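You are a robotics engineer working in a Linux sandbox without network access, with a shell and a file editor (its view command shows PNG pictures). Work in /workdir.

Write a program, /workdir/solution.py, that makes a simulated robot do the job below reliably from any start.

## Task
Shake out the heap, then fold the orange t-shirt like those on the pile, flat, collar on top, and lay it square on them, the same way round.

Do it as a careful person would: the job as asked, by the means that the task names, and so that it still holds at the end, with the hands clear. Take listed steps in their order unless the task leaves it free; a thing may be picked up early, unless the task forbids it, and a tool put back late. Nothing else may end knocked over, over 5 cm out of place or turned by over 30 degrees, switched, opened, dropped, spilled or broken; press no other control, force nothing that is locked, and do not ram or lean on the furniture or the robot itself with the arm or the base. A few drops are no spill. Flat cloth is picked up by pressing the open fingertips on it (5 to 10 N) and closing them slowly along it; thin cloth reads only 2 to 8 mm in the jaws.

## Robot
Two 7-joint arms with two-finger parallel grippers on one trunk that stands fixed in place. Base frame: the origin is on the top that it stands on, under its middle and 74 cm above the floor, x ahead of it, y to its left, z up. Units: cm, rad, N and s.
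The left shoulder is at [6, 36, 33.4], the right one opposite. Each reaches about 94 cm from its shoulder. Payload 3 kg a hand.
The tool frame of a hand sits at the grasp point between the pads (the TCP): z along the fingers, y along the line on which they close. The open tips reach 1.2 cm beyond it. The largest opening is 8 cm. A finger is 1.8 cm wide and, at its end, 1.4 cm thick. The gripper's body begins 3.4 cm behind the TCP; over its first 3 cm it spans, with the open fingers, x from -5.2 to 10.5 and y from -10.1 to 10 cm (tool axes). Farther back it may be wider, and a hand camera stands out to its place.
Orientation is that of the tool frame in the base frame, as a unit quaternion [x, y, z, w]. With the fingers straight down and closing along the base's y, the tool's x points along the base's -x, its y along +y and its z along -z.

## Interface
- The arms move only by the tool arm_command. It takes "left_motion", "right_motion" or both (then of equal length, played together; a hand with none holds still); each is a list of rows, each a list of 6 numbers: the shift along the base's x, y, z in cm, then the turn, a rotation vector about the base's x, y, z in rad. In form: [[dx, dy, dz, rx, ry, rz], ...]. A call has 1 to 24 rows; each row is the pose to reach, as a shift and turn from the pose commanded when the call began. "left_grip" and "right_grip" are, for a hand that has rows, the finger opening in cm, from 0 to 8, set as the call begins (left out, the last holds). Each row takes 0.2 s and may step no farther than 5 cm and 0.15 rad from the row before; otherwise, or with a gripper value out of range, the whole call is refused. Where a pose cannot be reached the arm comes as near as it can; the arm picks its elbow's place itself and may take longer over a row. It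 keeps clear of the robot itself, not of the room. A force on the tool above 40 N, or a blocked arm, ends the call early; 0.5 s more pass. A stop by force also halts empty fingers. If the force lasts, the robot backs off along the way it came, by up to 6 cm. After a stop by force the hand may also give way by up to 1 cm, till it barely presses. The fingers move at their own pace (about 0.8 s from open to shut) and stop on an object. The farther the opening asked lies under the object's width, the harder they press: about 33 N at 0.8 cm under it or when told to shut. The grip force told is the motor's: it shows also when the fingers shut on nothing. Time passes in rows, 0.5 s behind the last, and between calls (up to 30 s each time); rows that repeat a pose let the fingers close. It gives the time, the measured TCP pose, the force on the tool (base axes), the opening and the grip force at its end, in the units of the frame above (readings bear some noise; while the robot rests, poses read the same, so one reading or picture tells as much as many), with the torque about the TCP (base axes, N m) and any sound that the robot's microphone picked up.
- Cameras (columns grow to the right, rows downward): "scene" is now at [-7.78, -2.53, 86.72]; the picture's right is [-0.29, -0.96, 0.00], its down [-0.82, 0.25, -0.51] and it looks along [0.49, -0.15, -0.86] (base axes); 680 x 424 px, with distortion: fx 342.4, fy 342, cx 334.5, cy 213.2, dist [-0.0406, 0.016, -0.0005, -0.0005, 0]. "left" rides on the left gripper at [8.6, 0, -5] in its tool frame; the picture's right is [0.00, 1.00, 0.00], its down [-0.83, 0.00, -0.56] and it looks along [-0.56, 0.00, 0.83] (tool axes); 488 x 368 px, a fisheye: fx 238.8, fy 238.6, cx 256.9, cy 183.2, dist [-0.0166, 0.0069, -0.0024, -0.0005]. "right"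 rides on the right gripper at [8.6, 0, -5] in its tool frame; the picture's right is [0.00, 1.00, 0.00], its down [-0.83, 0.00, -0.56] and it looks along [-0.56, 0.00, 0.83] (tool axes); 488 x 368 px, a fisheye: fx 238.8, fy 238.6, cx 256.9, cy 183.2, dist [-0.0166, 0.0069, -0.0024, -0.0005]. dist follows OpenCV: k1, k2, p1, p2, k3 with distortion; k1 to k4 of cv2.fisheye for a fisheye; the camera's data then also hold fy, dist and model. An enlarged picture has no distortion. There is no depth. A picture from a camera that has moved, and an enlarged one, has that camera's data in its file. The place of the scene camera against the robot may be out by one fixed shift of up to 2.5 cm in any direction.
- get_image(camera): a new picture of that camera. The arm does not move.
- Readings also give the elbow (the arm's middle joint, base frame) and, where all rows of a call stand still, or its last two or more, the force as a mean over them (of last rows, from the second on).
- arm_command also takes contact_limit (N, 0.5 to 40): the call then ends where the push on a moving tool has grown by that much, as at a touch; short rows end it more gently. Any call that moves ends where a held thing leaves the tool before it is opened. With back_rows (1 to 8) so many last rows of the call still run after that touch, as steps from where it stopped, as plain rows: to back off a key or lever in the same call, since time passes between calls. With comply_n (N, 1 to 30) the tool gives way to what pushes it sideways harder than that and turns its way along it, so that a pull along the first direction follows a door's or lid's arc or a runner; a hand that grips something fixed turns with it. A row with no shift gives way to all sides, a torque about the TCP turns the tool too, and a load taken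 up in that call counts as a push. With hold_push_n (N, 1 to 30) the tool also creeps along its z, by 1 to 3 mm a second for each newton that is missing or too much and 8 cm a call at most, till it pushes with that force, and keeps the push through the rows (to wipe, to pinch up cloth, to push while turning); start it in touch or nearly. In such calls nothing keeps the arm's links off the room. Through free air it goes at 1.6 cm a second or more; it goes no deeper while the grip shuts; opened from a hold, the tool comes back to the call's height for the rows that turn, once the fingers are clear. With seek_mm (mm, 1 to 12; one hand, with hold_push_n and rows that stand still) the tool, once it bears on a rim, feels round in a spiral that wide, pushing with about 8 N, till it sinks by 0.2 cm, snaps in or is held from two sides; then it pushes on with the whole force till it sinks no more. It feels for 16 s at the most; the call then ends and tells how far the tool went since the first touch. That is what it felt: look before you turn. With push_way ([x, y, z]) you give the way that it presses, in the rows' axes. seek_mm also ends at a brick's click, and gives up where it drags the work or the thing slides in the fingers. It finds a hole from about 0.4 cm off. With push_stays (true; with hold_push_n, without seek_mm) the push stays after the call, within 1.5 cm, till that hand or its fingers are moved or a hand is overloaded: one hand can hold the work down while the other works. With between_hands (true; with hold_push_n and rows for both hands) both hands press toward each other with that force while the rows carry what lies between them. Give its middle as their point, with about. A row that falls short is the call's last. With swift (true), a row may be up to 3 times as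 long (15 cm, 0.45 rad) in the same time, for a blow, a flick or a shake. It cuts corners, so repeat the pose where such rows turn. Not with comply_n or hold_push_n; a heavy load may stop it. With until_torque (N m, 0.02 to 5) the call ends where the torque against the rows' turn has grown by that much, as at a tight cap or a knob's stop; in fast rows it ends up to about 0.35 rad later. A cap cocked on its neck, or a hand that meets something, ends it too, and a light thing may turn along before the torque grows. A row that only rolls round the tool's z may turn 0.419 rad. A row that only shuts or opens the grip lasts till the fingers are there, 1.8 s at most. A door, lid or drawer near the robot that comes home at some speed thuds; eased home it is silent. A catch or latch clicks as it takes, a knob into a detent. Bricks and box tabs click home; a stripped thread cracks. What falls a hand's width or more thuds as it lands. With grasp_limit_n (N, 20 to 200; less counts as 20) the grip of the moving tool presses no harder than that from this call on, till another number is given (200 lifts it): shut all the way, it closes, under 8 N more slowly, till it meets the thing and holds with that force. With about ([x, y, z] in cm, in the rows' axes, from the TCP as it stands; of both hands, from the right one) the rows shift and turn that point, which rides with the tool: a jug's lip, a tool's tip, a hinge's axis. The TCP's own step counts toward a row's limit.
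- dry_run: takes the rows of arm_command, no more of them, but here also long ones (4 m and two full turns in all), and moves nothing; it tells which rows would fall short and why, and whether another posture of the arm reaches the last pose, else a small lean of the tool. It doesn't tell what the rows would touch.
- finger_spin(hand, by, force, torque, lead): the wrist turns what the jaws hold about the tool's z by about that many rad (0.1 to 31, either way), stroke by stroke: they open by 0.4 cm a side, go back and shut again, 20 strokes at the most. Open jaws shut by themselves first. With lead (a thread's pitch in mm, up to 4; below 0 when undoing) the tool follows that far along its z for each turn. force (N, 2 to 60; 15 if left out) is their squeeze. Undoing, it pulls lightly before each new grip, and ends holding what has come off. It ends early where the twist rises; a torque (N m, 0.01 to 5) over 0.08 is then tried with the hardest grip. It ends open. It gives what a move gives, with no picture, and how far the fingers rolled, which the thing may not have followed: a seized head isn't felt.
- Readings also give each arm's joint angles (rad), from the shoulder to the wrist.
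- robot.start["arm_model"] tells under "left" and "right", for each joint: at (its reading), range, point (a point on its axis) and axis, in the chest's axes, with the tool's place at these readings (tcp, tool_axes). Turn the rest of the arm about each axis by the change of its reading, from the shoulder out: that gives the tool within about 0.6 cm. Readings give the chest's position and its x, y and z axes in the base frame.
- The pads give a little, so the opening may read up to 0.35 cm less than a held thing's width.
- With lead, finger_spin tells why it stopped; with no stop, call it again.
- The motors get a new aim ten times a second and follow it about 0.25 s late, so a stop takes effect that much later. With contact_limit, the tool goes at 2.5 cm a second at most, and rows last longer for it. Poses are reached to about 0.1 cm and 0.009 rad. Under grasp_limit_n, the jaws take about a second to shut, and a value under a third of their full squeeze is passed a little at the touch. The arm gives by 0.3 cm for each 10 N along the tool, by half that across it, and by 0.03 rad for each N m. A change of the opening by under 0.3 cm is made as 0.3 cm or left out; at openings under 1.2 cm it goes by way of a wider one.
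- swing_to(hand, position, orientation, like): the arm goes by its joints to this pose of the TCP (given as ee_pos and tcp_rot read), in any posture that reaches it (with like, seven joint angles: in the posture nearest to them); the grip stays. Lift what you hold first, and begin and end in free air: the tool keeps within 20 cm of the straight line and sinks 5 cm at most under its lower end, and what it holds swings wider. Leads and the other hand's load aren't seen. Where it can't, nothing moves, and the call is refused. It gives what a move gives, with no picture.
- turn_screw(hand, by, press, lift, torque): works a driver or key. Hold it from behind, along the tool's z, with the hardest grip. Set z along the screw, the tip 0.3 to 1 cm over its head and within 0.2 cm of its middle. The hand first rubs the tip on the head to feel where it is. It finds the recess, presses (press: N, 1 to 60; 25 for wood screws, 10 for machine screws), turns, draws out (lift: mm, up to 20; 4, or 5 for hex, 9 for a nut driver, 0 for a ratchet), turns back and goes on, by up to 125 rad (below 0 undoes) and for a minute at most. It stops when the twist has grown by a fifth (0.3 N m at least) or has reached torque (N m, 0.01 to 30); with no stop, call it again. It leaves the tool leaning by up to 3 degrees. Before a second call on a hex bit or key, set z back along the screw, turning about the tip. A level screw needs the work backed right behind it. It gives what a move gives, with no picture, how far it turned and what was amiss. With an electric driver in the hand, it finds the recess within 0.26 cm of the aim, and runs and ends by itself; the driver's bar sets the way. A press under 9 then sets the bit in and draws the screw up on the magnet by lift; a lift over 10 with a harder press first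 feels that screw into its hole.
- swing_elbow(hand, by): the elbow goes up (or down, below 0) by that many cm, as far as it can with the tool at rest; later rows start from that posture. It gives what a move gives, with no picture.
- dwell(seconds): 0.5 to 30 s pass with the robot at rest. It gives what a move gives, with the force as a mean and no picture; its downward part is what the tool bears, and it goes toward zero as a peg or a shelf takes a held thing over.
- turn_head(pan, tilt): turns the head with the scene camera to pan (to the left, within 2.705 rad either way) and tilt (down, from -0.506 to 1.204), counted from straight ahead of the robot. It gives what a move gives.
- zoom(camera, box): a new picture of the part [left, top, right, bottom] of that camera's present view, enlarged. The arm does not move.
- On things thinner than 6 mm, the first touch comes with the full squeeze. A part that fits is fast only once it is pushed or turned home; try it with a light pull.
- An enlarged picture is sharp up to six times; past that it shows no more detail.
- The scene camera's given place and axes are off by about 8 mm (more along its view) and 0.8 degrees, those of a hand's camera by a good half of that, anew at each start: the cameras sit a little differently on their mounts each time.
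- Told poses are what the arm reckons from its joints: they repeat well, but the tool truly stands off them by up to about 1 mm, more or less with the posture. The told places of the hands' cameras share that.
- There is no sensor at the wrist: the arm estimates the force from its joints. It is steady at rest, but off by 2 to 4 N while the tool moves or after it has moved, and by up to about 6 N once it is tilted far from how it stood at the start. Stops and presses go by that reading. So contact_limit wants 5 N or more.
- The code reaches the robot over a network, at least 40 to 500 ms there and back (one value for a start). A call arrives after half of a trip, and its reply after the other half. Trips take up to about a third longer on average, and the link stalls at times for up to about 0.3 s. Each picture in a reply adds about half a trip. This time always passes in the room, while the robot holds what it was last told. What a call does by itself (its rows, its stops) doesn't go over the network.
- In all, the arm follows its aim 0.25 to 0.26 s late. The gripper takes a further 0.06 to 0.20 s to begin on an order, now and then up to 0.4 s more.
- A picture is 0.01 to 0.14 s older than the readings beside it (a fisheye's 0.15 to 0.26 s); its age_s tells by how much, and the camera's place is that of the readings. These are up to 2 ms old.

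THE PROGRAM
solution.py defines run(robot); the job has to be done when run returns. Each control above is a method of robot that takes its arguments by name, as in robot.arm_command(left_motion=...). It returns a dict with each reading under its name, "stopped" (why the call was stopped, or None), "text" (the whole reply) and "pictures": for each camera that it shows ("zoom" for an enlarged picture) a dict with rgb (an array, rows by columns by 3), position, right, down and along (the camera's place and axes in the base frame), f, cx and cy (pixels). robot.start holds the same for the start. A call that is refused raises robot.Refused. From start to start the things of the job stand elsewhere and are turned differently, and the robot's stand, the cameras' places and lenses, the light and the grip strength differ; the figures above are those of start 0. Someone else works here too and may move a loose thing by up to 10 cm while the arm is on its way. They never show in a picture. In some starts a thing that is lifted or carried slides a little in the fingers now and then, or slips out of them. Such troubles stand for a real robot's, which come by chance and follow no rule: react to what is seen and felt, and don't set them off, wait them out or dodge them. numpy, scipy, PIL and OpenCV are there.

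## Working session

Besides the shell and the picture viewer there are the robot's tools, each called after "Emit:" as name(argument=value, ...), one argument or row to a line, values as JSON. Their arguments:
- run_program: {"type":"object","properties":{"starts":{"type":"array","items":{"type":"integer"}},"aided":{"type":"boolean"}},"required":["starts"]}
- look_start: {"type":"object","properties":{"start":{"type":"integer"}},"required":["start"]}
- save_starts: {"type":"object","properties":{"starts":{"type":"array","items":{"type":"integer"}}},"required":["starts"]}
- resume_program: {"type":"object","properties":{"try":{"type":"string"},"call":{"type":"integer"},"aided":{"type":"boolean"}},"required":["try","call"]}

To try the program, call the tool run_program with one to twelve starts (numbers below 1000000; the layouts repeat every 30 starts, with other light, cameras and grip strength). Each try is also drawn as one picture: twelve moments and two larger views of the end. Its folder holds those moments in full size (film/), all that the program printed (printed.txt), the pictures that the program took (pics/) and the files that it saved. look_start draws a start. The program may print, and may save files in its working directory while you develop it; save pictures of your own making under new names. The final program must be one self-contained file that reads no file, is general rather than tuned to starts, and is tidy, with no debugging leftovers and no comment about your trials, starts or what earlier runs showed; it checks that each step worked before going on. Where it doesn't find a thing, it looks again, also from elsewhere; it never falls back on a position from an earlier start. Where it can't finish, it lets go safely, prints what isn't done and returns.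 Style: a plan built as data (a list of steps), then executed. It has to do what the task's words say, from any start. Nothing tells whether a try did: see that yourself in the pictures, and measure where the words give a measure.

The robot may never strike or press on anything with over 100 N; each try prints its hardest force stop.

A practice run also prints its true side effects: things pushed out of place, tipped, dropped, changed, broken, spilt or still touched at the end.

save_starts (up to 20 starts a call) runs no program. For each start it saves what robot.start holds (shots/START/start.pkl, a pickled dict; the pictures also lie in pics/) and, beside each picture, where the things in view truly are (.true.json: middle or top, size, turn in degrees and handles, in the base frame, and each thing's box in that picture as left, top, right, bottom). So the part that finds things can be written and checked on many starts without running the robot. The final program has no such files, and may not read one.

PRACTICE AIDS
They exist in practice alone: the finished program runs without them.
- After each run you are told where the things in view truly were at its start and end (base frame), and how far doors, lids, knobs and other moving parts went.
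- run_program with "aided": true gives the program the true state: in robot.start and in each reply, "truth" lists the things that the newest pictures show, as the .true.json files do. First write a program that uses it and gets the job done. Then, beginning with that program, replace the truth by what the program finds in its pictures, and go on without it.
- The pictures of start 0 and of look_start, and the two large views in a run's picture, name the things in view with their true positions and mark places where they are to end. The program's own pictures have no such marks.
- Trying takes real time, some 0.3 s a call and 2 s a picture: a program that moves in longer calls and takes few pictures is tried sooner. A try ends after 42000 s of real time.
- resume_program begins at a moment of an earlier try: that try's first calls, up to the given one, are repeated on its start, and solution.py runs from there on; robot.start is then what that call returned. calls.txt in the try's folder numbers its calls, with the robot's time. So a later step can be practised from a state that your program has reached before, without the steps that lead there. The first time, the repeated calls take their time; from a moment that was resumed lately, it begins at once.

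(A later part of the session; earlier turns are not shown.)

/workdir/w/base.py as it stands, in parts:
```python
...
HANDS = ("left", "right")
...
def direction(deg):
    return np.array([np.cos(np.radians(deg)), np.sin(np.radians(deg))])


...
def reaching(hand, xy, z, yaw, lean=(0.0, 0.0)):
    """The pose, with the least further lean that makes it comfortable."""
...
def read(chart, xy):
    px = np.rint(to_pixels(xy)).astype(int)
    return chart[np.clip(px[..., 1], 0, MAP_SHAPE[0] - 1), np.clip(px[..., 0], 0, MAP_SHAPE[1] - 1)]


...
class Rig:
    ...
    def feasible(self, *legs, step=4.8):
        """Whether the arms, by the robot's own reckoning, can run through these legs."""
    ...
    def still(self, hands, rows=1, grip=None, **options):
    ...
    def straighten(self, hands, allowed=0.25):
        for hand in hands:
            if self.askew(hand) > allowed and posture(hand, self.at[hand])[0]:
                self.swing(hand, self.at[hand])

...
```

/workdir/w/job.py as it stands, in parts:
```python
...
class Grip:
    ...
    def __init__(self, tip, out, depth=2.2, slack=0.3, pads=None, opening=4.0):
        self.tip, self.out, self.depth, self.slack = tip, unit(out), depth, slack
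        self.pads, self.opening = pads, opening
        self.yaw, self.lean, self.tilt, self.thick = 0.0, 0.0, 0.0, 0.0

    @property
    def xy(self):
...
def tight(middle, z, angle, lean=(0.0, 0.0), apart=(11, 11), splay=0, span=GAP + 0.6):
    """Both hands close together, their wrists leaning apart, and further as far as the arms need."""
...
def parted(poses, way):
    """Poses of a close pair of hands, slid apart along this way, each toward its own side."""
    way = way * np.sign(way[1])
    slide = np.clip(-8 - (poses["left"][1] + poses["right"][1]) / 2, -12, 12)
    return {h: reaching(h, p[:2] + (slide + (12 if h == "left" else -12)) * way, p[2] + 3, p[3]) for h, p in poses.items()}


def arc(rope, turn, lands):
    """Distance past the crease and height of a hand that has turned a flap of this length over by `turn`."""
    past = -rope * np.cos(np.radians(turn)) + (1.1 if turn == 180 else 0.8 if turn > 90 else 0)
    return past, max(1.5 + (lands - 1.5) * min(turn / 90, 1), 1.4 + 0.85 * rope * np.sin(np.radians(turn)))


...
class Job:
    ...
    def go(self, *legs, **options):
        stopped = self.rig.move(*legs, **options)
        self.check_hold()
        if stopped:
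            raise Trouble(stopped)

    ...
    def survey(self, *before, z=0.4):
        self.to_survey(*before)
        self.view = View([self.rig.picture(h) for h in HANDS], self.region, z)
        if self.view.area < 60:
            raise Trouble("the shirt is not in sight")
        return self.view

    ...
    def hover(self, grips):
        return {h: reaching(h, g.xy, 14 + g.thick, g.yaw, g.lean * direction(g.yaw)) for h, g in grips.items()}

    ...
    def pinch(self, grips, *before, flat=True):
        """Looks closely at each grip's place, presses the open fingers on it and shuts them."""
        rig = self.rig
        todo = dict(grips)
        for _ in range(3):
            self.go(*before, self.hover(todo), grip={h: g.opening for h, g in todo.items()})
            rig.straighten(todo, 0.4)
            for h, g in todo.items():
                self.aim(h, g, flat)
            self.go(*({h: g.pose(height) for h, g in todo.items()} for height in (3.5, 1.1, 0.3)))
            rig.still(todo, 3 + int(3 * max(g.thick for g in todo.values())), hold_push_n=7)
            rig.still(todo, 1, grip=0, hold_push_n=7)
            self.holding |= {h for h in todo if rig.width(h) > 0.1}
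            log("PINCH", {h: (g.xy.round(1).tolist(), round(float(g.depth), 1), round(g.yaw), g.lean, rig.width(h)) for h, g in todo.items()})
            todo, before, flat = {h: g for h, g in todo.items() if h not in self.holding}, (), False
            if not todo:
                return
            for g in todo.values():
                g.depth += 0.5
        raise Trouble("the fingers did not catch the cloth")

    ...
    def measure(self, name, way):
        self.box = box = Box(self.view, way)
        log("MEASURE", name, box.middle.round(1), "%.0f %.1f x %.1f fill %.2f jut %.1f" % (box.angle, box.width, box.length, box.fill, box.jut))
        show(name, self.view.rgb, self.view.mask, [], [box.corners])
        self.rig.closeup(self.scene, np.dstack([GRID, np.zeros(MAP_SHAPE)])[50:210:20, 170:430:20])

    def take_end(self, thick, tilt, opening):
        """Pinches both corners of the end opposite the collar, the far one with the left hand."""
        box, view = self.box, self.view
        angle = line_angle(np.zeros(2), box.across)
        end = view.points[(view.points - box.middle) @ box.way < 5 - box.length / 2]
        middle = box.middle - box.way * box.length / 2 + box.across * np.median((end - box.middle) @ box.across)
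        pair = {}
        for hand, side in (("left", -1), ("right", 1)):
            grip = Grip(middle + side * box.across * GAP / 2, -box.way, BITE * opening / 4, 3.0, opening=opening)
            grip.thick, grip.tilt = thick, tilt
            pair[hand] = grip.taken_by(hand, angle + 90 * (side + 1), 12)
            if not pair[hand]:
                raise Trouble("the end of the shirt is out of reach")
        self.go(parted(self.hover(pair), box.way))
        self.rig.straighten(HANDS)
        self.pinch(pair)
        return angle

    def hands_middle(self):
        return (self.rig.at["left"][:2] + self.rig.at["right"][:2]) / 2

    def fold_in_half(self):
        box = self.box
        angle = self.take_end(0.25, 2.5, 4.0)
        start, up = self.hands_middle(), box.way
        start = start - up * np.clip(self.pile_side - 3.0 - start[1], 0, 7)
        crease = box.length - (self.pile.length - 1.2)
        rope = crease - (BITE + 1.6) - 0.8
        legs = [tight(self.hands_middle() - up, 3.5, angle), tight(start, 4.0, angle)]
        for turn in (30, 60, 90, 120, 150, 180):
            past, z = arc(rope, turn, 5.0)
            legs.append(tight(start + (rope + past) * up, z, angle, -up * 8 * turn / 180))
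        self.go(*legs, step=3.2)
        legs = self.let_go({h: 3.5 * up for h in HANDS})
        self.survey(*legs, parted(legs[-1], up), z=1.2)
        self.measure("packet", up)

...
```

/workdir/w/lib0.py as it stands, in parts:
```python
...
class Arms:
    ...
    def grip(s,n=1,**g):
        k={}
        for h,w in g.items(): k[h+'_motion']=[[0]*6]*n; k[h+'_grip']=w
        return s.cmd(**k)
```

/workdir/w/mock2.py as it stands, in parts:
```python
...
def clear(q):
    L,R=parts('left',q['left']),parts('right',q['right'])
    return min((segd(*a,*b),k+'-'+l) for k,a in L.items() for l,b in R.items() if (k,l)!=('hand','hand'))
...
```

```bash
cd /workdir/w; sed -n 312,442p job.py; cat e3.py; cat dbg.py
```

```text
        def along(cm, z):
            return {hand: reaching(hand, start + cm * way, z, INWARD[hand])}

        self.go({hand: rig.shifted(hand, (0, 0, 10))}, along(0, 56))
        self.go(*(along(0, z) for z in (42, 56, 42, 56)), step=14.5, swift=True)
        self.go(along(0, 49), along(27, 37), {**along(49, 17), other: pose(start + 9 * way, 30, INWARD[other])})
        self.view = view = View([rig.picture(other)], self.region)
        if view.area < 20:
            raise Trouble("the trailing end is not in sight")
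        _, grip = self.single_grip(view, [other], lambda p, out, sharp: -p @ way + 5 * sharp)
        show("trail", view.rgb, view.mask, [grip.xy])
        self.pinch({other: grip}, flat=False)
        self.lift()
        self.go(*(wide(HANG + (dx, 0), 46, -90, self.span) for dx in (0, 9, -5, 9, 0)), step=14.5, swift=True)
        self.lay(None)

    # ---- holding with both hands

    @staticmethod
    def raising(left, right):
        """The legs that raise the shirt from these two places till it hangs free."""
        angle, start = line_angle(left, right), (left + right)[:2] / 2
        return [wide(start + (HANG - start) * t, 14 + 32 * t, angle + (-90 - angle) * t,
                     norm(right - left) if t else norm((right - left)[:2])) for t in (0, 0.33, 0.67, 1)]

    def lift(self):
        """Raises the shirt between the hands and draws its upper edge taut."""
        rig = self.rig
        span = norm(rig.tcp("right") - rig.tcp("left"))
        self.go(*self.raising(rig.tcp("left"), rig.tcp("right")))
        if max(rig.askew(h) for h in HANDS) > 0.5:
            self.go(wide(HANG, 46, -90, min(span, 24)))
            rig.straighten(HANDS, 0.3)
            self.go(wide(HANG, 46, -90, span))
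        rig.move(wide(HANG, 46, -90, min(span + 24, 56)), step=1.0, contact_limit=6)
        self.check_hold()
        self.span = norm(rig.tcp("right") - rig.tcp("left")) - 1.5
        log("TAUT %.1f" % self.span)

    def lowest_tip(self):
        """How far the hanging shirt reaches down, and how far left of the middle it does so."""
        z, y = np.meshgrid(np.arange(46, 0, -1 / RES), np.arange(32, -32, -1 / RES), indexing="ij")
        spots = np.dstack([np.full(z.shape, HANG[0]), HANG[1] + y, z])
        rgb, seen = sample(self.rig.closeup(self.scene, spots[::20, ::20]), spots)
        cloth = largest(grow(grow(orange(rgb) & seen & (y < self.pile_side - HANG[1] - 6), 0.5), -0.5))
        show("face", rgb, cloth)
        if not cloth.any():
            return 0.0, 0.0
        low = z[cloth].min()
        return 45 - low, y[cloth & (z < low + 4)].mean()

    def draw_in(self, ends, inward):
        """The legs that lower the shirt beyond the far edge and draw it in against `inward`, nearly to `ends`."""
        middle, span = (ends["left"] + ends["right"]) / 2, norm(ends["right"] - ends["left"])
        angle = line_angle(ends["left"], ends["right"])
        beyond = middle + inward * (self.far + 4 - min(p[0] for p in ends.values())) / inward[0]
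        return [wide(np.array([self.far + 7, beyond[1]]), 38, -90, span), wide(beyond, 7, angle, span),
                wide(middle + 14 * inward, 5, angle, span)], angle

    def lay(self, hem_hand, by_shoulder=False):
        """Lays the hanging shirt on the table: folded at the held edge if that is one of its sides."""
        depth, offset = self.lowest_tip()
        log("HANG depth %.1f offset %.1f" % (depth, offset), hem_hand, by_shoulder)
        self.failed = []
        if hem_hand is None and depth > 33 and self.span > 30:
            hem_hand = "left" if offset < 0 else "right"
        if not (hem_hand and 25 < self.span < 39):
            self.lay_flat()
        elif hem_hand == "left":
            self.lay_by_side(by_shoulder)
        else:
            self.lay_to_swap(by_shoulder)

    def lay_flat(self):
        span = min(self.span, 48)
        y = max(-14 - span / 2, self.side + 4)
        right = np.array([6 + np.sqrt(max(24.5 ** 2 - (y + 36) ** 2, 14 ** 2)), y])
        ends = {"right": right, "left": right - span * direction(-79)}
        legs, angle = self.draw_in(ends, direction(0))
        middle = (ends["left"] + ends["right"]) / 2
        self.go(*legs, wide(middle, 10, angle, span), wide(middle, 2.8, angle, span))
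        self.held_line, self.laid = (ends["left"], ends["right"]), None
        self.survey(*self.let_go({h: (0, 0) for h in HANDS}))

    def lay_to_swap(self, by_shoulder):
        """Puts the held side down pointing away from the robot, so that each hand can take the other's end."""
        span = min(self.span - 2, 29)
        middle = np.array([self.far - 4.5 - span / 2, 1.0])
        self.go(wide(middle + (6, -18), 42, -50, span), wide(middle + (2, -15), 22, -20, span),
                wide(middle + (0, -11), 7, -5, span), wide(middle, 2.8, 0, span))
        self.held_line, self.laid = (self.rig.at["left"][:2], self.rig.at["right"][:2]), None
        self.survey(*self.let_go({h: (0, 0) for h in HANDS}))
        self.swapped = by_shoulder

    # ---- folding

    def crease(self, v):
        """How far from the shirt's middle a side is folded, at this distance from the hem."""
        return self.pile.width / 2 - 1.2 + 0.025 * v

    def fold_side(self, shape, side, held, creases, turns, tilts):
        """The legs that turn a side over; `held` gives each hand's spot of the shirt, first and last."""
        inward = -side * shape.axes[0]
        legs = []
        for turn in turns:
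            leg = {}
            for h, (first, last, lands) in held.items():
                u, v = first + (last - first) * np.clip(turn / 90 - 1, 0, 1)
                past, z = arc(u - creases[h], turn, lands)
                leg[h] = reaching(h, shape.place((side * (creases[h] - past), v)), z, self.rig.at[h][3],
                                  -inward * tilts[h] * turn / 180)
            legs.append(leg)
        return legs

    def lay_by_side(self, by_shoulder):
        """Draws the shirt, held by a hem corner and a sleeve, onto the table and folds that side over."""
        shape = Shape((self.far - 22.8, self.left_end - 21.0), -90.0)
        hem = np.array([12.3, 1.4])
        sleeve = hem + (5.2, np.sqrt((self.span - 0.7) ** 2 - 5.2 ** 2))
        landing = sleeve if by_shoulder else np.array([np.clip(self.span - 14, 17.5, 21.5), min(sleeve[1], 33)])
        ends = {"left": shape.place(hem), "right": shape.place(sleeve)}
        inward = -shape.axes[0]
        legs, angle = self.draw_in(ends, direction(-8))
        self.go(*legs, {"left": reaching("left", ends["left"] + 0.8 * inward, 4.5, angle),
                        "right": reaching("right", ends["right"] + 4.6 * inward, 13.0, angle + 180)})
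        held = {"left": (hem, hem, 2.9), "right": (sleeve, landing, 3.4)}
        creases = {h: self.crease(spot[1]) for h, (spot, _, _) in held.items()}
        self.go(*self.fold_side(shape, NEAR, held, creases, (90, 130, 180), {h: 20 for h in HANDS}), step=3.0)
        self.laid, self.held_line = shape, (ends["left"], ends["right"])
        self.survey(*self.let_go({h: 3.5 * inward for h in HANDS}))
def run(robot):
    job = Job(robot); rig = job.rig; case = int(abs(robot.start["left_ee_pos"][0]) * 100) % 12
    job.to_survey()
    up = np.array([0., -1]); 
    def brief(legs, step=3.6):
        ok = rig.feasible(*legs, step=step); t = _LOG.pop(); return "ok" if ok else t[6:150]
    for y in ((11, 4) if case % 2 else (7, 11)):
        m = np.array([42., y]); hov = tight(m, 12 if case % 3 else 10, -180, span=GAP)
        rig.move(parted(hov, up)); rig.straighten(HANDS)
        for ap, sp in itertools.product(((12, 12), (20, 12), (20, 20)), (0, 12)):
            log("HOVER", y, ap, sp, brief([tight(m, hov["left"][2], -180, apart=ap, splay=sp, span=GAP), tight(m, 5, -180, apart=(12, 12), span=GAP), tight(m, 2.5, -180, apart=(12, 12), span=GAP)], 4.8))
        rig.move(tight(m, hov["left"][2], -180, apart=(20, 12), splay=12 * (case // 2 % 2), span=GAP)); rig.move(tight(m, 5, -180, apart=(12, 12), span=GAP), tight(m, 2.5, -180, apart=(12, 12), span=GAP))
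        for ap, sp in itertools.product(((11, 11), (20, 11), (20, 20), (28, 11)), (0, 12, 22)):
            start = m - 6 * up
            legs = [tight(m - up, 3.5, -180), tight(start, 4.0, -180)]
            for turn in (30, 60, 90, 120, 150, 180):
                past, z = arc(17, turn, 5.0); c = start + (17 + past) * up; w = np.clip((c[1] + 15) / 15, 0, 1)
                legs.append(tight(c, z, -180, apart=11 + w * (np.array(ap) - 11), splay=sp * w))
            legs += [tight(c + 3 * up, 5.3, -180), tight(c + 2 * up, 9, -180), tight(c - 10 * up, 16, -180)]
            log("ARC", y, ap, sp, brief(legs))
        rig.move(tight(m, 12, -180, apart=(20, 12), splay=12)); rig.move(parted(hov, up)); job.to_survey()
import time, traceback
TRUTH = {}
_LOG = []
_T = [time.time(), time.time()]
def wall(): return time.time() - _T[0]
def log(*a):
    _LOG.append(" ".join(str(x) for x in a))
    with open("log.txt", "w") as f:
        f.write("\n".join(_LOG) + "\n")
def log_call(s, args):
    log("  t=%.1f" % s["t"], *["%s (%.1f %.1f %.1f) w%.2f F(%.0f %.0f %.0f) e%.0f q(%.1f %.1f %.1f %.1f %.1f %.1f %.1f)" % (h[0], *s[h + "_ee_pos"], s[h + "_width"], *s[h + "_ft_force"], s[h + "_elbow"][0], *s[h + "_joint angles"]) for h in HANDS],
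        "%.0fs" % (time.time() - _T[1]), {k: v for k, v in args.items() if "motion" not in k} or "", s["stopped"] or "")
    _T[1] = time.time()
def note_truth(r):
    for t in r.get("truth") or []:
        if t["name"] == "orange t-shirt":
            if t["own_corners"] != TRUTH.get("own_corners"):
                log("    T", t["own_corners"], t["neck"], t["lies_open"], t["top_z"])
            TRUTH.update(t)
_N = [0]
def show(name, rgb, mask=None, pts=(), lines=()):
    im = cv2.resize(np.ascontiguousarray(rgb[:, :, ::-1]), None, fx=2, fy=2, interpolation=cv2.INTER_CUBIC)
    P = lambda p: np.int32(np.rint(to_pixels(np.array(p)[..., :2]) * 2 + 0.5))
    if mask is not None:
        cv2.drawContours(im, [c * 2 for c in borders(mask)], -1, (0, 255, 0), 1)
    for l in lines:
        cv2.polylines(im, [P(l)], True, (255, 255, 0), 1)
    for p in pts:
        cv2.circle(im, tuple(int(v) for v in P(p)), 4, (255, 0, 255), -1)
    if TRUTH and im.shape[0] == 576:
        for n, p in zip("HHSSN", TRUTH["own_corners"] + [TRUTH["neck"]]):
            if p[2] < 9: cv2.putText(im, n, tuple(int(v) for v in P(p) + (-4, 4)), 0, 0.45, (255, 0, 0), 2)
    _N[0] += 1
    log("  show", _N[0], name)
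    cv2.imwrite("d%02d_%s.png" % (_N[0], name), im)
```

```bash
cd /workdir; for s in 0 1 2 3 4 6 9 15; do echo "== $s"; grep -h "^HOVER\|^ARC\|OFF\|^CASE" runs/015_start$s/log.txt | grep -v " ok$" | cut -c1-130; done | head -60; cat w/fake.py
```

```text
== 0
HOVER 11 (12, 12) 0 9 right hand would fall short: row 6 (row 6: the arm would meet the other arm; short by 3.7 cm and 0.035 rad; 
HOVER 4 (12, 12) 0 9 right hand would fall short: row 6 (row 6: the arm would meet the other arm; short by 3.9 cm and 0.035 rad; a
== 1
HOVER 7 (12, 12) 0 9 right hand would fall short: row 6 (row 6: the arm would meet the other arm; short by 4.0 cm and 0.035 rad; a
ARC 7 (11, 11) 0 24 left hand would fall short: row 11, 12, 13 (row 11: the arm would meet the other arm; short by 4.2 cm and 0.0 
ARC 7 (11, 11) 12 24 left hand would fall short: row 12 (row 12: the arm would meet the other arm; short by 3.4 cm and 0.0 rad; an
ARC 7 (11, 11) 22 22 left hand would fall short: row 11 (row 11: the arm would meet the other arm; short by 1.7 cm and 0.017 rad; 
ARC 7 (20, 11) 0 24 left hand would fall short: row 12 (row 12: the arm would meet the other arm; short by 1.4 cm and 0.0 rad; ano
ARC 7 (20, 11) 12 24 left hand would fall short: row 13 (row 13: the arm would meet the other arm; short by 0.5 cm and 0.0 rad; an
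ARC 7 (20, 11) 22 22 left hand would fall short: row 11 (row 11: the arm would meet the other arm; short by 0.4 cm and 0.0 rad; an
ARC 7 (20, 20) 0 24 left hand would fall short: row 12 (row 12: the arm would meet the other arm; short by 0.5 cm and 0.0 rad; ano
ARC 7 (20, 20) 12 24 left hand would fall short: row 13 (row 13: the arm would meet the other arm; short by 3.4 cm and 0.0 rad; an
ARC 7 (20, 20) 22 22 left hand would fall short: row 11 (row 11: the arm would meet the other arm; short by 0.4 cm and 0.0 rad; an
ARC 7 (28, 11) 0 24 left hand would fall short: row 12 (row 12: the arm would meet the other arm; short by 1.5 cm and 0.0 rad; ano
ARC 7 (28, 11) 12 24 left hand would fall short: row 12 (row 12: the arm would meet the other arm; short by 0.5 cm and 0.0 rad; an
ARC 7 (28, 11) 22 23 left hand would fall short: row 13 (row 13: the arm would meet the other arm; short by 3.4 cm and 0.035 rad; 
HOVER 11 (12, 12) 0 9 right hand would fall short: row 6 (row 6: the arm would meet the other arm; short by 4.0 cm and 0.035 rad; 
== 2
HOVER 7 (12, 12) 0 9 right hand would fall short: row 6 (row 6: the arm would meet the other arm; short by 4.0 cm and 0.035 rad; a
ARC 7 (20, 20) 0 24 right hand would fall short: row 17 (row 17: the arm would meet the other arm; short by 0.4 cm and 0.052 rad; 
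ARC 7 (20, 20) 12 24 right hand would fall short: row 17 (row 17: the arm would meet the other arm; short by 0.4 cm and 0.052 rad;
HOVER 11 (12, 12) 0 9 right hand would fall short: row 6 (row 6: the arm would meet the other arm; short by 3.7 cm and 0.035 rad; 
== 3
HOVER 11 (12, 12) 0 9 right hand would fall short: row 6 (row 6: the arm would meet the other arm; short by 3.9 cm and 0.035 rad; 
HOVER 4 (12, 12) 0 9 right hand would fall short: row 6 (row 6: the arm would meet the other arm; short by 3.5 cm and 0.035 rad; a
ARC 4 (11, 11) 22 24 right hand would fall short: row 15 (row 15: the arm would meet the other arm; short by 1.6 cm and 0.105 rad;
ARC 4 (20, 11) 22 24 right hand would fall short: row 15 (row 15: the arm would meet the other arm; short by 1.6 cm and 0.105 rad;
ARC 4 (20, 20) 0 23 right hand would fall short: row 14 (row 14: the arm would meet the other arm; short by 1.6 cm and 0.105 rad; 
ARC 4 (20, 20) 12 23 right hand would fall short: row 14 (row 14: the arm would meet the other arm; short by 1.6 cm and 0.105 rad;
ARC 4 (28, 11) 22 24 right hand would fall short: row 15 (row 15: the arm would meet the other arm; short by 1.6 cm and 0.105 rad;
== 4
HOVER 11 (12, 12) 0 9 right hand would fall short: row 6 (row 6: the arm would meet the other arm; short by 4.0 cm and 0.035 rad; 
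HOVER 4 (12, 12) 0 9 right hand would fall short: row 6 (row 6: the arm would meet the other arm; short by 3.9 cm and 0.035 rad; a
== 6
ARC 7 (20, 20) 12 24 right hand would fall short: row 17 (row 17: the arm would meet the other arm; short by 0.4 cm and 0.052 rad;
HOVER 11 (12, 12) 0 9 right hand would fall short: row 6 (row 6: the arm would meet the other arm; short by 3.9 cm and 0.035 rad; 
== 9
HOVER 7 (12, 12) 0 9 right hand would fall short: row 6 (row 6: the arm would meet the other arm; short by 4.0 cm and 0.035 rad; a
ARC 7 (11, 11) 0 24 left hand would fall short: row 11, 12, 13 (row 11: the arm would meet the other arm; short by 4.3 cm and 0.0 
ARC 7 (11, 11) 12 24 left hand would fall short: row 12 (row 12: the arm would meet the other arm; short by 3.4 cm and 0.0 rad; an
ARC 7 (11, 11) 22 22 left hand would fall short: row 11 (row 11: the arm would meet the other arm; short by 2.5 cm and 0.017 rad; 
ARC 7 (20, 11) 0 24 left hand would fall short: row 12 (row 12: the arm would meet the other arm; short by 3.4 cm and 0.0 rad; ano
ARC 7 (20, 11) 12 24 left hand would fall short: row 12 (row 12: the arm would meet the other arm; short by 0.4 cm and 0.0 rad; an
ARC 7 (20, 11) 22 22 left hand would fall short: row 11 (row 11: the arm would meet the other arm; short by 1.3 cm and 0.0 rad; an
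ARC 7 (20, 20) 0 24 left hand would fall short: row 12 (row 12: the arm would meet the other arm; short by 1.5 cm and 0.0 rad; ano
ARC 7 (20, 20) 12 24 left hand would fall short: row 12 (row 12: the arm would meet the other arm; short by 0.4 cm and 0.0 rad; an
ARC 7 (20, 20) 22 22 left hand would fall short: row 11 (row 11: the arm would meet the other arm; short by 0.5 cm and 0.0 rad; an
ARC 7 (28, 11) 0 24 left hand would fall short: row 12 (row 12: the arm would meet the other arm; short by 0.5 cm and 0.0 rad; ano
ARC 7 (28, 11) 12 24 left hand would fall short: row 12 (row 12: the arm would meet the other arm; short by 0.6 cm and 0.0 rad; an
HOVER 11 (12, 12) 0 9 right hand would fall short: row 6 (row 6: the arm would meet the other arm; short by 3.5 cm and 0.035 rad; 
ARC 11 (11, 11) 0 24 left hand would fall short: row 10 (row 10: the arm would meet the other arm; short by 2.1 cm and 0.0 rad; an
ARC 11 (11, 11) 12 24 right hand would fall short: row 22, 23 (row 22: the arm would meet the other arm; short by 3.2 cm and 0.087
ARC 11 (20, 11) 0 24 right hand would fall short: row 22, 23, 24 (row 22: the arm would meet the other arm; short by 3.2 cm and 0.
ARC 11 (20, 11) 12 24 right hand would fall short: row 22, 23 (row 22: the arm would meet the other arm; short by 3.2 cm and 0.087
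ARC 11 (20, 20) 0 24 right hand would fall short: row 22, 23, 24 (row 22: the arm would meet the other arm; short by 3.2 cm and 0.
ARC 11 (20, 20) 12 24 right hand would fall short: row 22, 23 (row 22: the arm would meet the other arm; short by 3.2 cm and 0.087
ARC 11 (20, 20) 22 21 left hand would fall short: row 15 (row 15: the arm would meet the other arm; short by 4.2 cm and 0.0 rad; a
ARC 11 (28, 11) 0 24 right hand would fall short: row 22, 23, 24 (row 22: the arm would meet the other arm; short by 3.2 cm and 0.
ARC 11 (28, 11) 12 20 right hand would fall short: row 18, 19, 20 (row 18: the arm would meet the other arm; short by 0.9 cm and 0
SHORT = True

# test harness: scripted cloth drawn into the hand cameras' pictures; the arms move 9 cm higher than told
import inspect
class Fake:
    def __init__(s, robot, up=9.0, case=None):
        s.r, s.up, s.Refused = robot, up, robot.Refused
        s.w = {h: 8.0 for h in HANDS}
        s.start = s.fix(robot.start)
        s.case = int(abs(robot.start["left_ee_pos"][0]) * 100) % 12 if case is None else case
        log("CASE", s.case)
        s.polys = [np.array([(31, -26), (35, -5), (48, -13), (48, -26)], float)]
        s.sides = 0; s.real_pile = False
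    def fix(s, st):
        st = dict(st)
        for h in HANDS:
            p = list(st[h + "_ee_pos"]); p[2] -= s.up; st[h + "_ee_pos"] = p; st[h + "_width"] = s.w[h]
        return st
    def turn_head(s, **k): return s.r.turn_head(**k)
    def zoom(s, **k): return s.r.zoom(**k)
    def swing_to(s, **k):
        k["position"][2] += s.up
        return s.fix(s.r.swing_to(**k))
    def dry_run(s, **k):
        return s.r.dry_run(**k)
    def arm_command(s, **k):
        k.pop("hold_push_n", None)
        for h in HANDS:
            if h + "_grip" in k: s.w[h] = max(0.4, k[h + "_grip"])
        if k.pop("contact_limit", None):
            j = s.job; span = norm(j.rig.tcp("left") - j.rig.tcp("right")); want = 49 if len(s.polys[0]) < 8 else 35.5
            n = int(np.clip((want - span) / 2, 1, 12))
            for h in HANDS: k[h + "_motion"] = k[h + "_motion"][:n]
        up0 = s.up
        return s.fix(s.r.arm_command(**k))
    def get_image(s, camera):
        r = s.r.get_image(camera=camera)
        if camera == "scene" or (s.real_pile and "find_pile" in [f.function for f in inspect.stack()]): return r
        cam = dict(r["pictures"][camera]); cam["position"] = np.array(cam["position"]) - (0, 0, s.up)
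        names = [f.function for f in inspect.stack()]
        j = s.job
        if "pinch" not in names and "find_pile" not in names and camera in ("left", "right"):
            if "shake_out" in names and j.holding:
                h = sorted(j.holding)[0]; p = j.rig.tcp(h)[:2]; g = -1 if h == "left" else 1
                s.polys = [p + np.array([(-6, 5 * g), (-7, 28 * g), (1, 36 * g), (7, 29 * g), (6, 5 * g)])]
            elif "lay_flat" in names:
                L, R = j.held_line; c = s.case % 6
                a, b = [(HEM * (-1, 1), SLEEVE), (SLEEVE * (-1, 1), HEM), (SLEEVE, SLEEVE * (-1, 1)), (HEM * (-1, 1), HEM), (HEM * (-1, 1), SLEEVE), (SLEEVE * (-1, 1), HEM)][c]
                ang = heading(R - L) - heading(b - a) + 90
                sh = Shape((0, 0), ang); sh.middle = (L + R) / 2 - sh.place((a + b) / 2)
                P = sh.place(PATTERN); n = unit([-(R - L)[1], (R - L)[0]]); d = (P - L) @ n
                dense = np.vstack([np.linspace(P[i - 1], P[i], 20) for i in range(len(P))]); d = (dense - L) @ n
                s.polys = [dense - np.minimum(d + 2, 0)[:, None] * n]
            elif "lay_to_swap" in names:
                R, L = j.held_line
                s.polys = [np.array([L + (1, 1.5), L + (-5, -6), L + (2, -25), L + (0, -25), R + (4, -22), R + (3, -8), R + (-1, 1.5), (L + R) / 2 - (0, 3)])]
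            elif "lay_by_side" in names:
                P = PATTERN.copy(); P[:, 0] = np.minimum(P[:, 0], 8.8)
                s.polys = [j.laid.place(P)]; s.sh = j.laid
                s.sides += 1
            elif "fold_far_side" in names:
                s.sh = j.shape
                s.polys = [s.sh.place([(-9, 0), (9, 0), (9, 42), (-9, 42)])]
            elif "fold_in_half" in names:
                s.polys = [s.sh.place([(-9, 14), (9, 14), (9, 36), (-9, 36)])]
        im = np.full(MAP_SHAPE + (3,), (190, 170, 140), np.uint8)
        im[(GRID[..., 0] < 55.3) & (GRID[..., 1] > -42.6)] = (120, 130, 135)
        pile = Shape([(29, 26), (39, 37), (29, 37), (39, 26), (29.5, 36), (29, 31)][s.case // 2], [-22, -25, -24, 24, 15, 24][s.case // 2])
        if not s.real_pile: im[paint(pile.place([(-9, 10), (9, 10), (9, 32), (-9, 32)]))] = (210, 100, 40)
        if not s.real_pile: im[paint(pile.place([(-5, 24), (5, 24), (5, 27), (-5, 27)]))] = (230, 220, 210)
        for P in s.polys: im[paint(P)] = (210, 100, 40)
        U, V = np.meshgrid(np.arange(488), np.arange(368)); a = (U - cam["cx"]) / cam["f"]; b = (V - cam["cy"]) / cam["fy"]
        td = np.hypot(a, b) + 1e-9; t = td * (1 + 0.012 * td ** 2)
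        D = (np.sin(t) * a / td)[..., None] * cam["right"] + (np.sin(t) * b / td)[..., None] * cam["down"] + np.cos(t)[..., None] * cam["along"]
        z = 5.0 if "find_pile" in names else 0.4
        k = (z - cam["position"][2]) / np.minimum(D[..., 2], -0.05)
        px = to_pixels(cam["position"][:2] + k[..., None] * D[..., :2]).astype(np.float32)
        cam["rgb"] = cv2.remap(im, px[..., 0], px[..., 1], cv2.INTER_LINEAR, borderValue=(100, 100, 100))
        return {"pictures": {camera: cam}}
_run, _Job = run, Job
ROUNDS = 5
def run(robot, up=0.7, case=None):
    global Job
    if up:
        r = Rig(robot)
        r.move({"left": pose((45, 20), 30, -90), "right": pose((40, -19), 14, 0)}, grip={"right": 7})
        r.move({"right": pose((40, -19), 4, 0)}); r.still(["right"], 8, hold_push_n=7); r.still(["right"], 1, grip=0, hold_push_n=7)
        r.move({"right": pose((45, -25), 50, 0)}, {"right": pose((75, -40), 40, 0, (25, 0))}, {"right": pose((75, -40), 15, 0, (25, 0))}); r.still(["right"], 3, grip=8)
        r.move({"right": pose((75, -40), 35, 0, (25, 0))}, {"right": pose((45, -40), 35, 0)})
        class S: pass
        w = S(); w.start = r.state; w.Refused = robot.Refused
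        for n in ("turn_head", "zoom", "swing_to", "arm_command", "get_image", "dry_run"): setattr(w, n, getattr(robot, n))
        case = int(abs(robot.start["left_ee_pos"][0]) * 100) % 12
        robot = w
    f = Fake(robot, up, case); f.real_pile = up > 0
    class Job(_Job):
        def __init__(s, robot):
            _Job.__init__(s, robot); f.job = s
        def shake_out(s):
            if not SHORT: return _Job.shake_out(s)
            if f.case % 2:
                s.laid = Shape((32.5, s.left_end - 21), -90.)
                P = PATTERN.copy(); P[:, 0] = np.minimum(P[:, 0], 12.8)
                f.polys = [s.laid.place(P)]
            else:
                f.polys = [Shape((33.5, s.left_end - 21), 103.).place(PATTERN)]
        def lowest_tip(s): return 30, 0
    _run(f)
```

```bash
cd /workdir; for s in 0 1 2 9 15; do echo "== $s"; grep -B1 -m1 "^ARC" runs/015_start$s/log.txt | head -1 | cut -c1-200;  grep -B1 "^ARC.*(11, 11) 0" runs/015_start$s/log.txt | tail -2 | cut -c1-200; done; python3 - <<'E'
import pickle,glob
E
cat w/mk.sh; ls runs/014_start3/pics | head -30
```

```text
== 0
  t=15.9 l (48.7 11.0 2.6) w8.00 F(-0 1 -1) e26 q(0.4 0.5 0.1 2.2 0.1 0.6 -2.8) r (35.4 11.0 2.5) w8.00 F(2 1 2) e20 q(1.0 0.6 0.0 2.2 -0.6 0.3 1.6) 4s  
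  t=38.0 l (48.7 3.9 2.4) w8.00 F(-1 1 -1) e29 q(0.2 0.6 0.4 2.1 -0.2 0.6 -2.4) r (35.3 4.0 2.4) w8.00 F(1 -0 -0) e21 q(0.8 0.5 0.1 2.4 -0.9 0.2 1.7) 6s  
ARC 4 (11, 11) 0 ok
== 1
  t=14.8 l (48.7 7.0 2.4) w8.00 F(1 -0 -0) e24 q(0.8 0.6 -0.2 2.2 0.4 0.6 -2.9) r (35.4 7.0 2.5) w8.00 F(0 -0 2) e20 q(0.9 0.5 0.0 2.3 -0.7 0.3 1.6) 4s  
  t=39.1 l (48.7 11.0 2.5) w8.00 F(1 -0 -1) e24 q(0.7 0.5 -0.2 2.2 0.3 0.6 -2.9) r (35.3 10.9 2.5) w8.00 F(0 -2 0) e18 q(1.0 0.6 -0.0 2.2 -0.6 0.3 1.5) 5s  
ARC 11 (11, 11) 0 ok
== 2
  t=13.3 l (48.7 7.0 2.5) w8.00 F(0 0 -1) e24 q(0.7 0.6 -0.1 2.2 0.3 0.6 -2.8) r (35.4 6.9 2.5) w8.00 F(-1 -0 2) e17 q(1.1 0.5 -0.2 2.3 -0.5 0.2 1.4) 4s  
  t=34.2 l (48.8 11.1 2.6) w8.00 F(-1 -1 -2) e24 q(0.7 0.5 -0.2 2.2 0.4 0.6 -2.9) r (35.3 11.0 2.5) w8.00 F(-1 -0 1) e17 q(1.2 0.6 -0.1 2.2 -0.4 0.3 1.4) 4s  
ARC 11 (11, 11) 0 ok
== 9
  t=16.6 l (48.8 7.0 2.5) w8.01 F(-1 1 0) e24 q(0.8 0.6 -0.2 2.2 0.4 0.6 -2.9) r (35.3 6.9 2.5) w8.01 F(0 1 0) e20 q(0.9 0.5 0.0 2.3 -0.7 0.3 1.6) 4s  
  t=46.7 l (48.6 11.0 2.4) w8.01 F(-3 0 -1) e26 q(0.5 0.5 0.0 2.2 0.2 0.6 -2.8) r (35.2 10.9 2.5) w8.01 F(-1 1 0) e19 q(1.0 0.6 0.0 2.2 -0.6 0.3 1.6) 7s  
ARC 11 (11, 11) 0 24 left hand would fall short: row 10 (row 10: the arm would meet the other arm; short by 2.1 cm and 0.0 rad; another posture of the arm reaches
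== 15
  t=14.8 l (48.7 11.0 2.4) w8.02 F(-3 1 -1) e24 q(0.7 0.5 -0.2 2.2 0.4 0.6 -2.9) r (35.4 11.0 2.6) w8.02 F(-0 1 1) e16 q(1.2 0.6 -0.2 2.2 -0.3 0.3 1.4) 5s  
  t=37.4 l (48.7 4.0 2.5) w8.02 F(-3 2 -2) e25 q(0.7 0.6 -0.1 2.1 0.3 0.7 -2.8) r (35.3 3.9 2.6) w8.02 F(-0 0 2) e16 q(1.2 0.5 -0.2 2.4 -0.5 0.1 1.4) 4s  
ARC 4 (11, 11) 0 23 right hand would fall short: row 14 (row 14: the arm would meet the other arm; short by 1.6 cm and 0.105 rad; another posture of the arm reac
for c in "$@"; do (V=${V:-0} python3 mock2.py $c 0 > /tmp/o$c 2>&1 &) ; [ $((++n%2)) = 0 ] && sleep 16; done; sleep 3; while pgrep -f mock2.py >/dev/null; do sleep 1; done
for c in "$@"; do echo == $c; cut -c1-200 /tmp/o$c | grep -v "^    swing" | sed -e "s/'//g"; done
000_left.json
000_left.png
000_right.json
000_right.png
000_scene.json
000_scene.png
016_scene.json
016_scene.png
017_right.json
017_right.png
019_left.json
019_left.png
021_left.json
021_left.png
024_left.json
024_left.png
025_right.json
025_right.png
028_left.json
028_left.png
029_right.json
029_right.png
047_left.json
047_left.png
048_right.json
048_right.png
051_left.json
051_left.png
052_right.json
052_right.png
```

```bash
cd /workdir/w; cp job.py job_b3b.py; python3 - <<'E'
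s=open('job.py').read()
s=s.replace('''        self.yaw, self.lean, self.tilt, self.thick = 0.0, 0.0, 0.0, 0.0
''','''        self.yaw, self.lean, self.tilt, self.thick = 0.0, 0.0, 0.0, 0.0
        self.above, self.wary = 14.0, 0.0
''')
s=s.replace('''def arc(rope, turn, lands):''','''def arc(rope, turn, lands, high=0.85):''')
s=s.replace('1.4 + 0.85 * rope * np.sin','1.4 + high * rope * np.sin')
s=s.replace('''        return {h: reaching(h, g.xy, 14 + g.thick, g.yaw, g.lean * direction(g.yaw)) for h, g in grips.items()}''',
'''        return {h: reaching(h, g.xy, g.above + g.thick, g.yaw, (g.lean + g.wary) * direction(g.yaw)) for h, g in grips.items()}''')
s=s.replace('''            rig.straighten(todo, 0.4)
''','''            if not any(g.wary for g in grips.values()):
                rig.straighten(todo, 0.4)
''')
s=s.replace('''            grip.thick, grip.tilt = thick, tilt
''','''            grip.thick, grip.tilt, grip.above, grip.wary = thick, tilt, 11.0, 8.0 * (hand == "left")
''')
a=s.index('        legs = [tight(self.hands_middle() - up, 3.5, angle)')
b=s.index('        self.measure("packet", up)')
s=s[:a]+'''        end = start + (rope + arc(rope, 180, 5.0)[0]) * up

        def over(high, apart, splay):
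            legs = [tight(self.hands_middle() - up, 3.5, angle), tight(start, 4.0, angle)]
            for turn in (30, 60, 90, 120, 150, 180):
                past, z = arc(rope, turn, 5.0, high)
                middle = start + (rope + past) * up
                crowded = np.clip(middle[1] / 15 + 1, 0, 1)
                legs.append(tight(middle, z, angle, apart=11 + crowded * (np.array(apart) - 11), splay=splay * crowded))
            return legs

        ways = [over(high, apart, splay) for high in (0.75, 0.6, 0.45) for apart, splay in (((20, 11), 0), ((20, 20), 22))]
        self.go(*next((legs for legs in ways if self.rig.feasible(*legs, step=3.6)), ways[-2]), step=3.6)
        self.holding.clear()
        self.rig.still(HANDS, 1, grip=4)
        legs = [tight(end + s * up, z, angle) for s, z in ((3.2, 5.3), (2.5, 10), (-10, 16))]
        self.survey(*legs, parted(legs[-1], up), z=1.2)
'''+s[b:]
open('job.py','w').write(s)
E
bash mk.sh 1 3 | tail -30; cat dbg.py base.py job.py fake.py > ../solution.py
```

```text
== 1
  BAD t=26 [lay, lay_by_side] l[21.  6.  4.] q3 -0.1(0.2) q5 0.2 e 0.0 el 10 | r[ 20. -30.  13.] q3 1.1(1.1) q5 0.4 e 0.3 el -0 | 31 hand-fore
  BAD t=29 [lay, lay_by_side] l[30.  6.  3.] q3 0.1(0.2) q5 0.4 e 0.0 el 13 | r[ 33. -30.   3.] q3 0.8(1.1) q5 0.4 e 0.0 el 3 | 32 hand-fore
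  BAD t=58 [fold_in_half, take_end, pinch] l[49.  3.  2.] q3 -0.1(0.1) q5 0.3 e 0.0 el 23 | r[35.  3.  2.] q3 0.1(0.2) q5 0.9 e 0.0 el 18 | 12 fore-hand
  BAD t=65 [fold_in_half] l[ 49. -26.   5.] q3 0.1(0.1) q5 0.4 e 0.0 el 22 | r[ 35. -26.   5.] q3 0.1(0.3) q5 1.0 e 0.0 el 9 | 10 fore-hand
  BAD t=70 [fold_in_half, survey, to_survey] l[49.  4. 19.] q3 -0.2(0.2) q5 0.4 e 0.0 el 16 | r[ 35. -20.  19.] q3 -0.1(0.2) q5 0.9 e 0.0 el 2 | 9 fore-hand
  BAD t=92 [lay_on_pile] l[ 47. -19.  34.] q3 -0.1(0.1) q5 0.3 e 0.0 el 20 | r[ 33. -19.  34.] q3 0.0(0.3) q5 1.3 e 0.0 el -9 | 12 fore-hand
  BAD t=110 [lay_on_pile] l[46. 40. 30.] q3 -0.5(0.6) q5 0.5 e 0.0 el 1 | r[ 42. -55.  30.] q3 -1.0(1.0) q5 1.1 e 0.0 el -5 | 20 wrist-hand
wall 5
PLACE 0.5 45
DONE offset [0. 0.] turn 0
== 3
  BAD t=26 [lay, lay_by_side] l[21. 11.  4.] q3 -0.0(0.3) q5 0.3 e 0.0 el 9 | r[ 20. -25.  13.] q3 1.2(1.4) q5 0.6 e 0.1 el -8 | 29 hand-wrist
  BAD t=28 [lay, lay_by_side] l[30. 11.  3.] q3 0.1(0.2) q5 0.5 e 0.0 el 13 | r[ 33. -25.   3.] q3 0.8(1.4) q5 0.6 e 0.0 el -3 | 31 hand-wrist
  BAD t=59 [fold_in_half, take_end, pinch] l[49. 11.  2.] q3 0.1(0.1) q5 0.2 e 0.0 el 23 | r[35. 11.  2.] q3 -0.0(0.0) q5 0.6 e 0.0 el 17 | 12 fore-hand
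  BAD t=66 [fold_in_half] l[ 49. -18.   5.] q3 0.1(0.1) q5 0.2 e 0.0 el 22 | r[ 35. -18.   5.] q3 -0.3(0.3) q5 1.4 e 0.0 el 11 | 11 fore-hand
  BAD t=70 [fold_in_half, survey, to_survey] l[49.  4. 19.] q3 0.0(0.1) q5 0.1 e 0.0 el 17 | r[ 35. -20.  19.] q3 -0.4(0.4) q5 1.3 e 0.0 el 4 | 11 fore-hand
  BAD t=86 [lay_on_pile, take_end, pinch] l[49. -3.  3.] q3 -0.0(0.1) q5 0.4 e 0.0 el 23 | r[35. -3.  3.] q3 0.1(0.2) q5 1.0 e 0.0 el 17 | 13 fore-hand
  BAD t=88 [lay_on_pile, take_end, pinch, still] l[49. -3.  3.] q3 -0.0(0.0) q5 0.4 e 0.0 el 25 | r[35. -3.  3.] q3 0.1(0.1) q5 1.0 e 0.0 el 21 | 13 fore-hand
wall 5
PLACE 0.5 45
DONE offset [-0. -0.] turn -0
```

Emit:
run_program(
  starts=[0,1,2,3,4,6,7,9,15,20,23,11],
  aided=true,
)

```text
start 0: the program ran to its end; ended at 155 s after 101 calls; force stops 0; side effects: club tee on the floor; picture: runs/016_start0/film.png
truly, at the start (base frame, cm): orange t-shirt middle [39.4, -17.6, 2.7], its own corners (two of the hem, then the upper outer ends) [[38.8, -16.8, 0.1], [39.7, -22.6, 0.1], [40.3, -26.6, 0.2], [38.2, -8.5, 0.1]], the middle of its top edge [34.6, -27.2, 0.3], 24% lying open
truly, at the end (base frame, cm): orange t-shirt middle [72.8, -40.3, -72.2], its own corners (two of the hem, then the upper outer ends) [[74.2, -38.6, -73.1], [79.1, -48.3, -73.8], [67.2, -52.2, -73.9], [74.9, -31.3, -73.9]], the middle of its top edge [67.3, -48.1, -73.8], 29% lying open
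wall 1125

start 1: the program ran to its end; ended at 209 s after 125 calls; force stops 0; side effects: club tee on the floor; picture: runs/016_start1/film.png
truly, at the start (base frame, cm): orange t-shirt middle [40.8, -19.8, 2.8], its own corners (two of the hem, then the upper outer ends) [[46.9, -22.1, 0.2], [44.7, -13.1, 0.2], [41.9, -10.2, 0.1], [44.5, -28.3, 0.1]], the middle of its top edge [31.0, -16.9, 0.2], 20% lying open
truly, at the end (base frame, cm): orange t-shirt middle [78.8, -37.6, -72.1], its own corners (two of the hem, then the upper outer ends) [[87.0, -36.2, -73.8], [77.2, -24.2, -73.1], [85.1, -37.1, -73.9], [91.0, -49.4, -73.9]], the middle of its top edge [71.0, -39.4, -73.8], 27% lying open
wall 1352

start 2: the program ran to its end; ended at 195 s after 127 calls; force stops 0; side effects: club tee on the floor; picture: runs/016_start2/film.png
truly, at the start (base frame, cm): orange t-shirt middle [40.7, -18.8, 2.8], its own corners (two of the hem, then the upper outer ends) [[46.1, -15.0, 0.2], [37.4, -11.8, 0.2], [33.5, -12.5, 0.1], [49.9, -20.4, 0.1]], the middle of its top edge [32.9, -25.3, 0.2], 20% lying open
truly, at the end (base frame, cm): orange t-shirt middle [77.4, -40.5, -72.8], its own corners (two of the hem, then the upper outer ends) [[88.2, -35.7, -73.8], [73.9, -36.5, -73.8], [70.7, -33.0, -73.9], [95.3, -52.2, -73.9]], the middle of its top edge [70.2, -51.7, -73.8], 45% lying open
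wall 1249

start 3: the program ran to its end; ended at 178 s after 101 calls; force stops 0; side effects: club tee on the floor; picture: runs/016_start3/film.png
truly, at the start (base frame, cm): orange t-shirt middle [40.3, -18.3, 2.8], its own corners (two of the hem, then the upper outer ends) [[42.3, -12.1, 0.2], [33.5, -14.7, 0.2], [30.7, -17.6, 0.1], [48.6, -14.2, 0.1]], the middle of its top edge [37.8, -28.2, 0.2], 20% lying open
truly, at the end (base frame, cm): orange t-shirt middle [73.8, -41.9, -72.1], its own corners (two of the hem, then the upper outer ends) [[64.3, -27.2, -73.6], [82.6, -44.9, -71.6], [69.0, -38.1, -73.9], [77.2, -31.9, -73.9]], the middle of its top edge [71.8, -53.2, -73.8], 27% lying open
wall 1141

start 4: the program ran to its end; ended at 172 s after 104 calls; force stops 0; side effects: club tee on the floor; picture: runs/016_start4/film.png
truly, at the start (base frame, cm): orange t-shirt middle [38.8, -19.0, 2.8], its own corners (two of the hem, then the upper outer ends) [[32.3, -17.9, 0.2], [36.2, -26.3, 0.2], [39.4, -28.6, 0.1], [33.5, -11.3, 0.1]], the middle of its top edge [48.9, -20.0, 0.2], 20% lying open
truly, at the end (base frame, cm): orange t-shirt middle [76.1, -42.7, -72.5], its own corners (two of the hem, then the upper outer ends) [[71.9, -52.7, -73.8], [80.9, -52.8, -73.4], [79.9, -53.2, -73.9], [65.8, -28.5, -73.9]], the middle of its top edge [87.3, -39.6, -73.8], 35% lying open
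wall 1229

start 6: the program ran to its end; ended at 215 s after 129 calls; force stops 0; side effects: club tee on the floor; picture: runs/016_start6/film.png
truly, at the start (base frame, cm): orange t-shirt middle [41.5, -19.4, 2.7], its own corners (two of the hem, then the upper outer ends) [[42.5, -19.0, 0.1], [36.6, -18.4, 0.1], [32.6, -17.9, 0.2], [50.6, -20.4, 0.1]], the middle of its top edge [33.4, -12.3, 0.3], 24% lying open
truly, at the end (base frame, cm): orange t-shirt middle [79.7, -39.6, -72.7], its own corners (two of the hem, then the upper outer ends) [[73.9, -48.4, -73.8], [66.4, -42.3, -73.6], [72.3, -27.4, -72.9], [91.9, -46.7, -73.9]], the middle of its top edge [81.8, -26.5, -73.6], 38% lying open
wall 1318

start 7: the program ran to its end; ended at 153 s after 104 calls; force stops 0; side effects: club tee on the floor; picture: runs/016_start7/film.png
truly, at the start (base frame, cm): orange t-shirt middle [40.7, -18.7, 2.8], its own corners (two of the hem, then the upper outer ends) [[45.8, -14.6, 0.2], [37.0, -12.0, 0.2], [33.0, -12.9, 0.1], [50.0, -19.8, 0.1]], the middle of its top edge [33.3, -25.7, 0.2], 20% lying open
truly, at the end (base frame, cm): orange t-shirt middle [76.9, -39.5, -72.7], its own corners (two of the hem, then the upper outer ends) [[87.4, -33.2, -73.8], [73.1, -32.4, -73.8], [69.7, -34.3, -73.9], [94.0, -48.0, -73.9]], the middle of its top edge [69.4, -49.8, -73.8], 39% lying open
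wall 1119

start 9: the program ran to its end; ended at 227 s after 124 calls; force stops 0; side effects: club tee on the floor; picture: runs/016_start9/film.png
truly, at the start (base frame, cm): orange t-shirt middle [40.5, -17.8, 2.7], its own corners (two of the hem, then the upper outer ends) [[40.5, -16.7, 0.1], [37.8, -21.9, 0.1], [35.8, -25.4, 0.2], [45.0, -9.8, 0.1]], the middle of its top edge [30.9, -22.4, 0.3], 25% lying open
truly, at the end (base frame, cm): orange t-shirt middle [73.5, -38.6, -71.9], its own corners (two of the hem, then the upper outer ends) [[73.2, -42.8, -73.6], [71.8, -46.5, -73.9], [62.6, -34.6, -72.3], [76.1, -39.9, -73.9]], the middle of its top edge [61.5, -32.9, -73.1], 24% lying open
wall 1319

start 15: the program ran to its end; ended at 170 s after 104 calls; force stops 0; side effects: club tee on the floor; picture: runs/016_start15/film.png
truly, at the start (base frame, cm): orange t-shirt middle [39.2, -17.7, 2.7], its own corners (two of the hem, then the upper outer ends) [[38.5, -17.0, 0.1], [40.2, -22.6, 0.1], [41.2, -26.4, 0.2], [36.8, -8.9, 0.1]], the middle of its top edge [35.7, -27.8, 0.3], 24% lying open
truly, at the end (base frame, cm): orange t-shirt middle [72.4, -39.5, -72.1], its own corners (two of the hem, then the upper outer ends) [[77.3, -39.9, -73.9], [80.3, -44.0, -73.8], [71.0, -51.7, -73.9], [69.5, -30.8, -73.9]], the middle of its top edge [69.0, -47.6, -73.3], 28% lying open
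wall 1245

start 20: the program ran to its end; ended at 157 s after 101 calls; force stops 0; side effects: club tee on the floor; picture: runs/016_start20/film.png
truly, at the start (base frame, cm): orange t-shirt middle [39.1, -18.4, 2.8], its own corners (two of the hem, then the upper outer ends) [[34.6, -13.7, 0.2], [32.7, -22.7, 0.2], [34.0, -26.6, 0.1], [39.4, -9.1, 0.1]], the middle of its top edge [46.7, -25.3, 0.2], 20% lying open
truly, at the end (base frame, cm): orange t-shirt middle [71.2, -41.1, -72.3], its own corners (two of the hem, then the upper outer ends) [[68.2, -33.6, -73.5], [62.4, -41.3, -73.9], [65.7, -45.5, -73.8], [73.1, -32.4, -73.9]], the middle of its top edge [84.7, -49.3, -73.3], 31% lying open
wall 1155

start 23: the program ran to its end; ended at 206 s after 124 calls; force stops 0; side effects: club tee on the floor; picture: runs/016_start23/film.png
truly, at the start (base frame, cm): orange t-shirt middle [40.9, -19.3, 2.8], its own corners (two of the hem, then the upper outer ends) [[47.4, -18.6, 0.2], [41.4, -11.6, 0.2], [37.6, -10.3, 0.1], [48.1, -25.2, 0.1]], the middle of its top edge [30.9, -21.1, 0.2], 21% lying open
truly, at the end (base frame, cm): orange t-shirt middle [77.1, -36.7, -72.4], its own corners (two of the hem, then the upper outer ends) [[80.8, -25.9, -73.8], [67.8, -28.5, -72.9], [76.6, -27.2, -73.9], [90.9, -49.3, -73.9]], the middle of its top edge [67.4, -42.1, -73.8], 32% lying open
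wall 1253

start 11: the program ran to its end; ended at 174 s after 102 calls; force stops 0; side effects: club tee on the floor; picture: runs/016_start11/film.png
truly, at the start (base frame, cm): orange t-shirt middle [39.3, -18.4, 2.8], its own corners (two of the hem, then the upper outer ends) [[35.3, -13.1, 0.2], [32.4, -21.8, 0.2], [33.1, -25.8, 0.1], [40.7, -9.2, 0.1]], the middle of its top edge [45.9, -26.1, 0.2], 20% lying open
truly, at the end (base frame, cm): orange t-shirt middle [72.5, -41.5, -72.3], its own corners (two of the hem, then the upper outer ends) [[63.8, -34.8, -73.8], [63.2, -52.2, -72.9], [67.6, -44.7, -73.9], [72.8, -29.2, -73.9]], the middle of its top edge [85.3, -48.7, -73.6], 30% lying open
wall 1195
```

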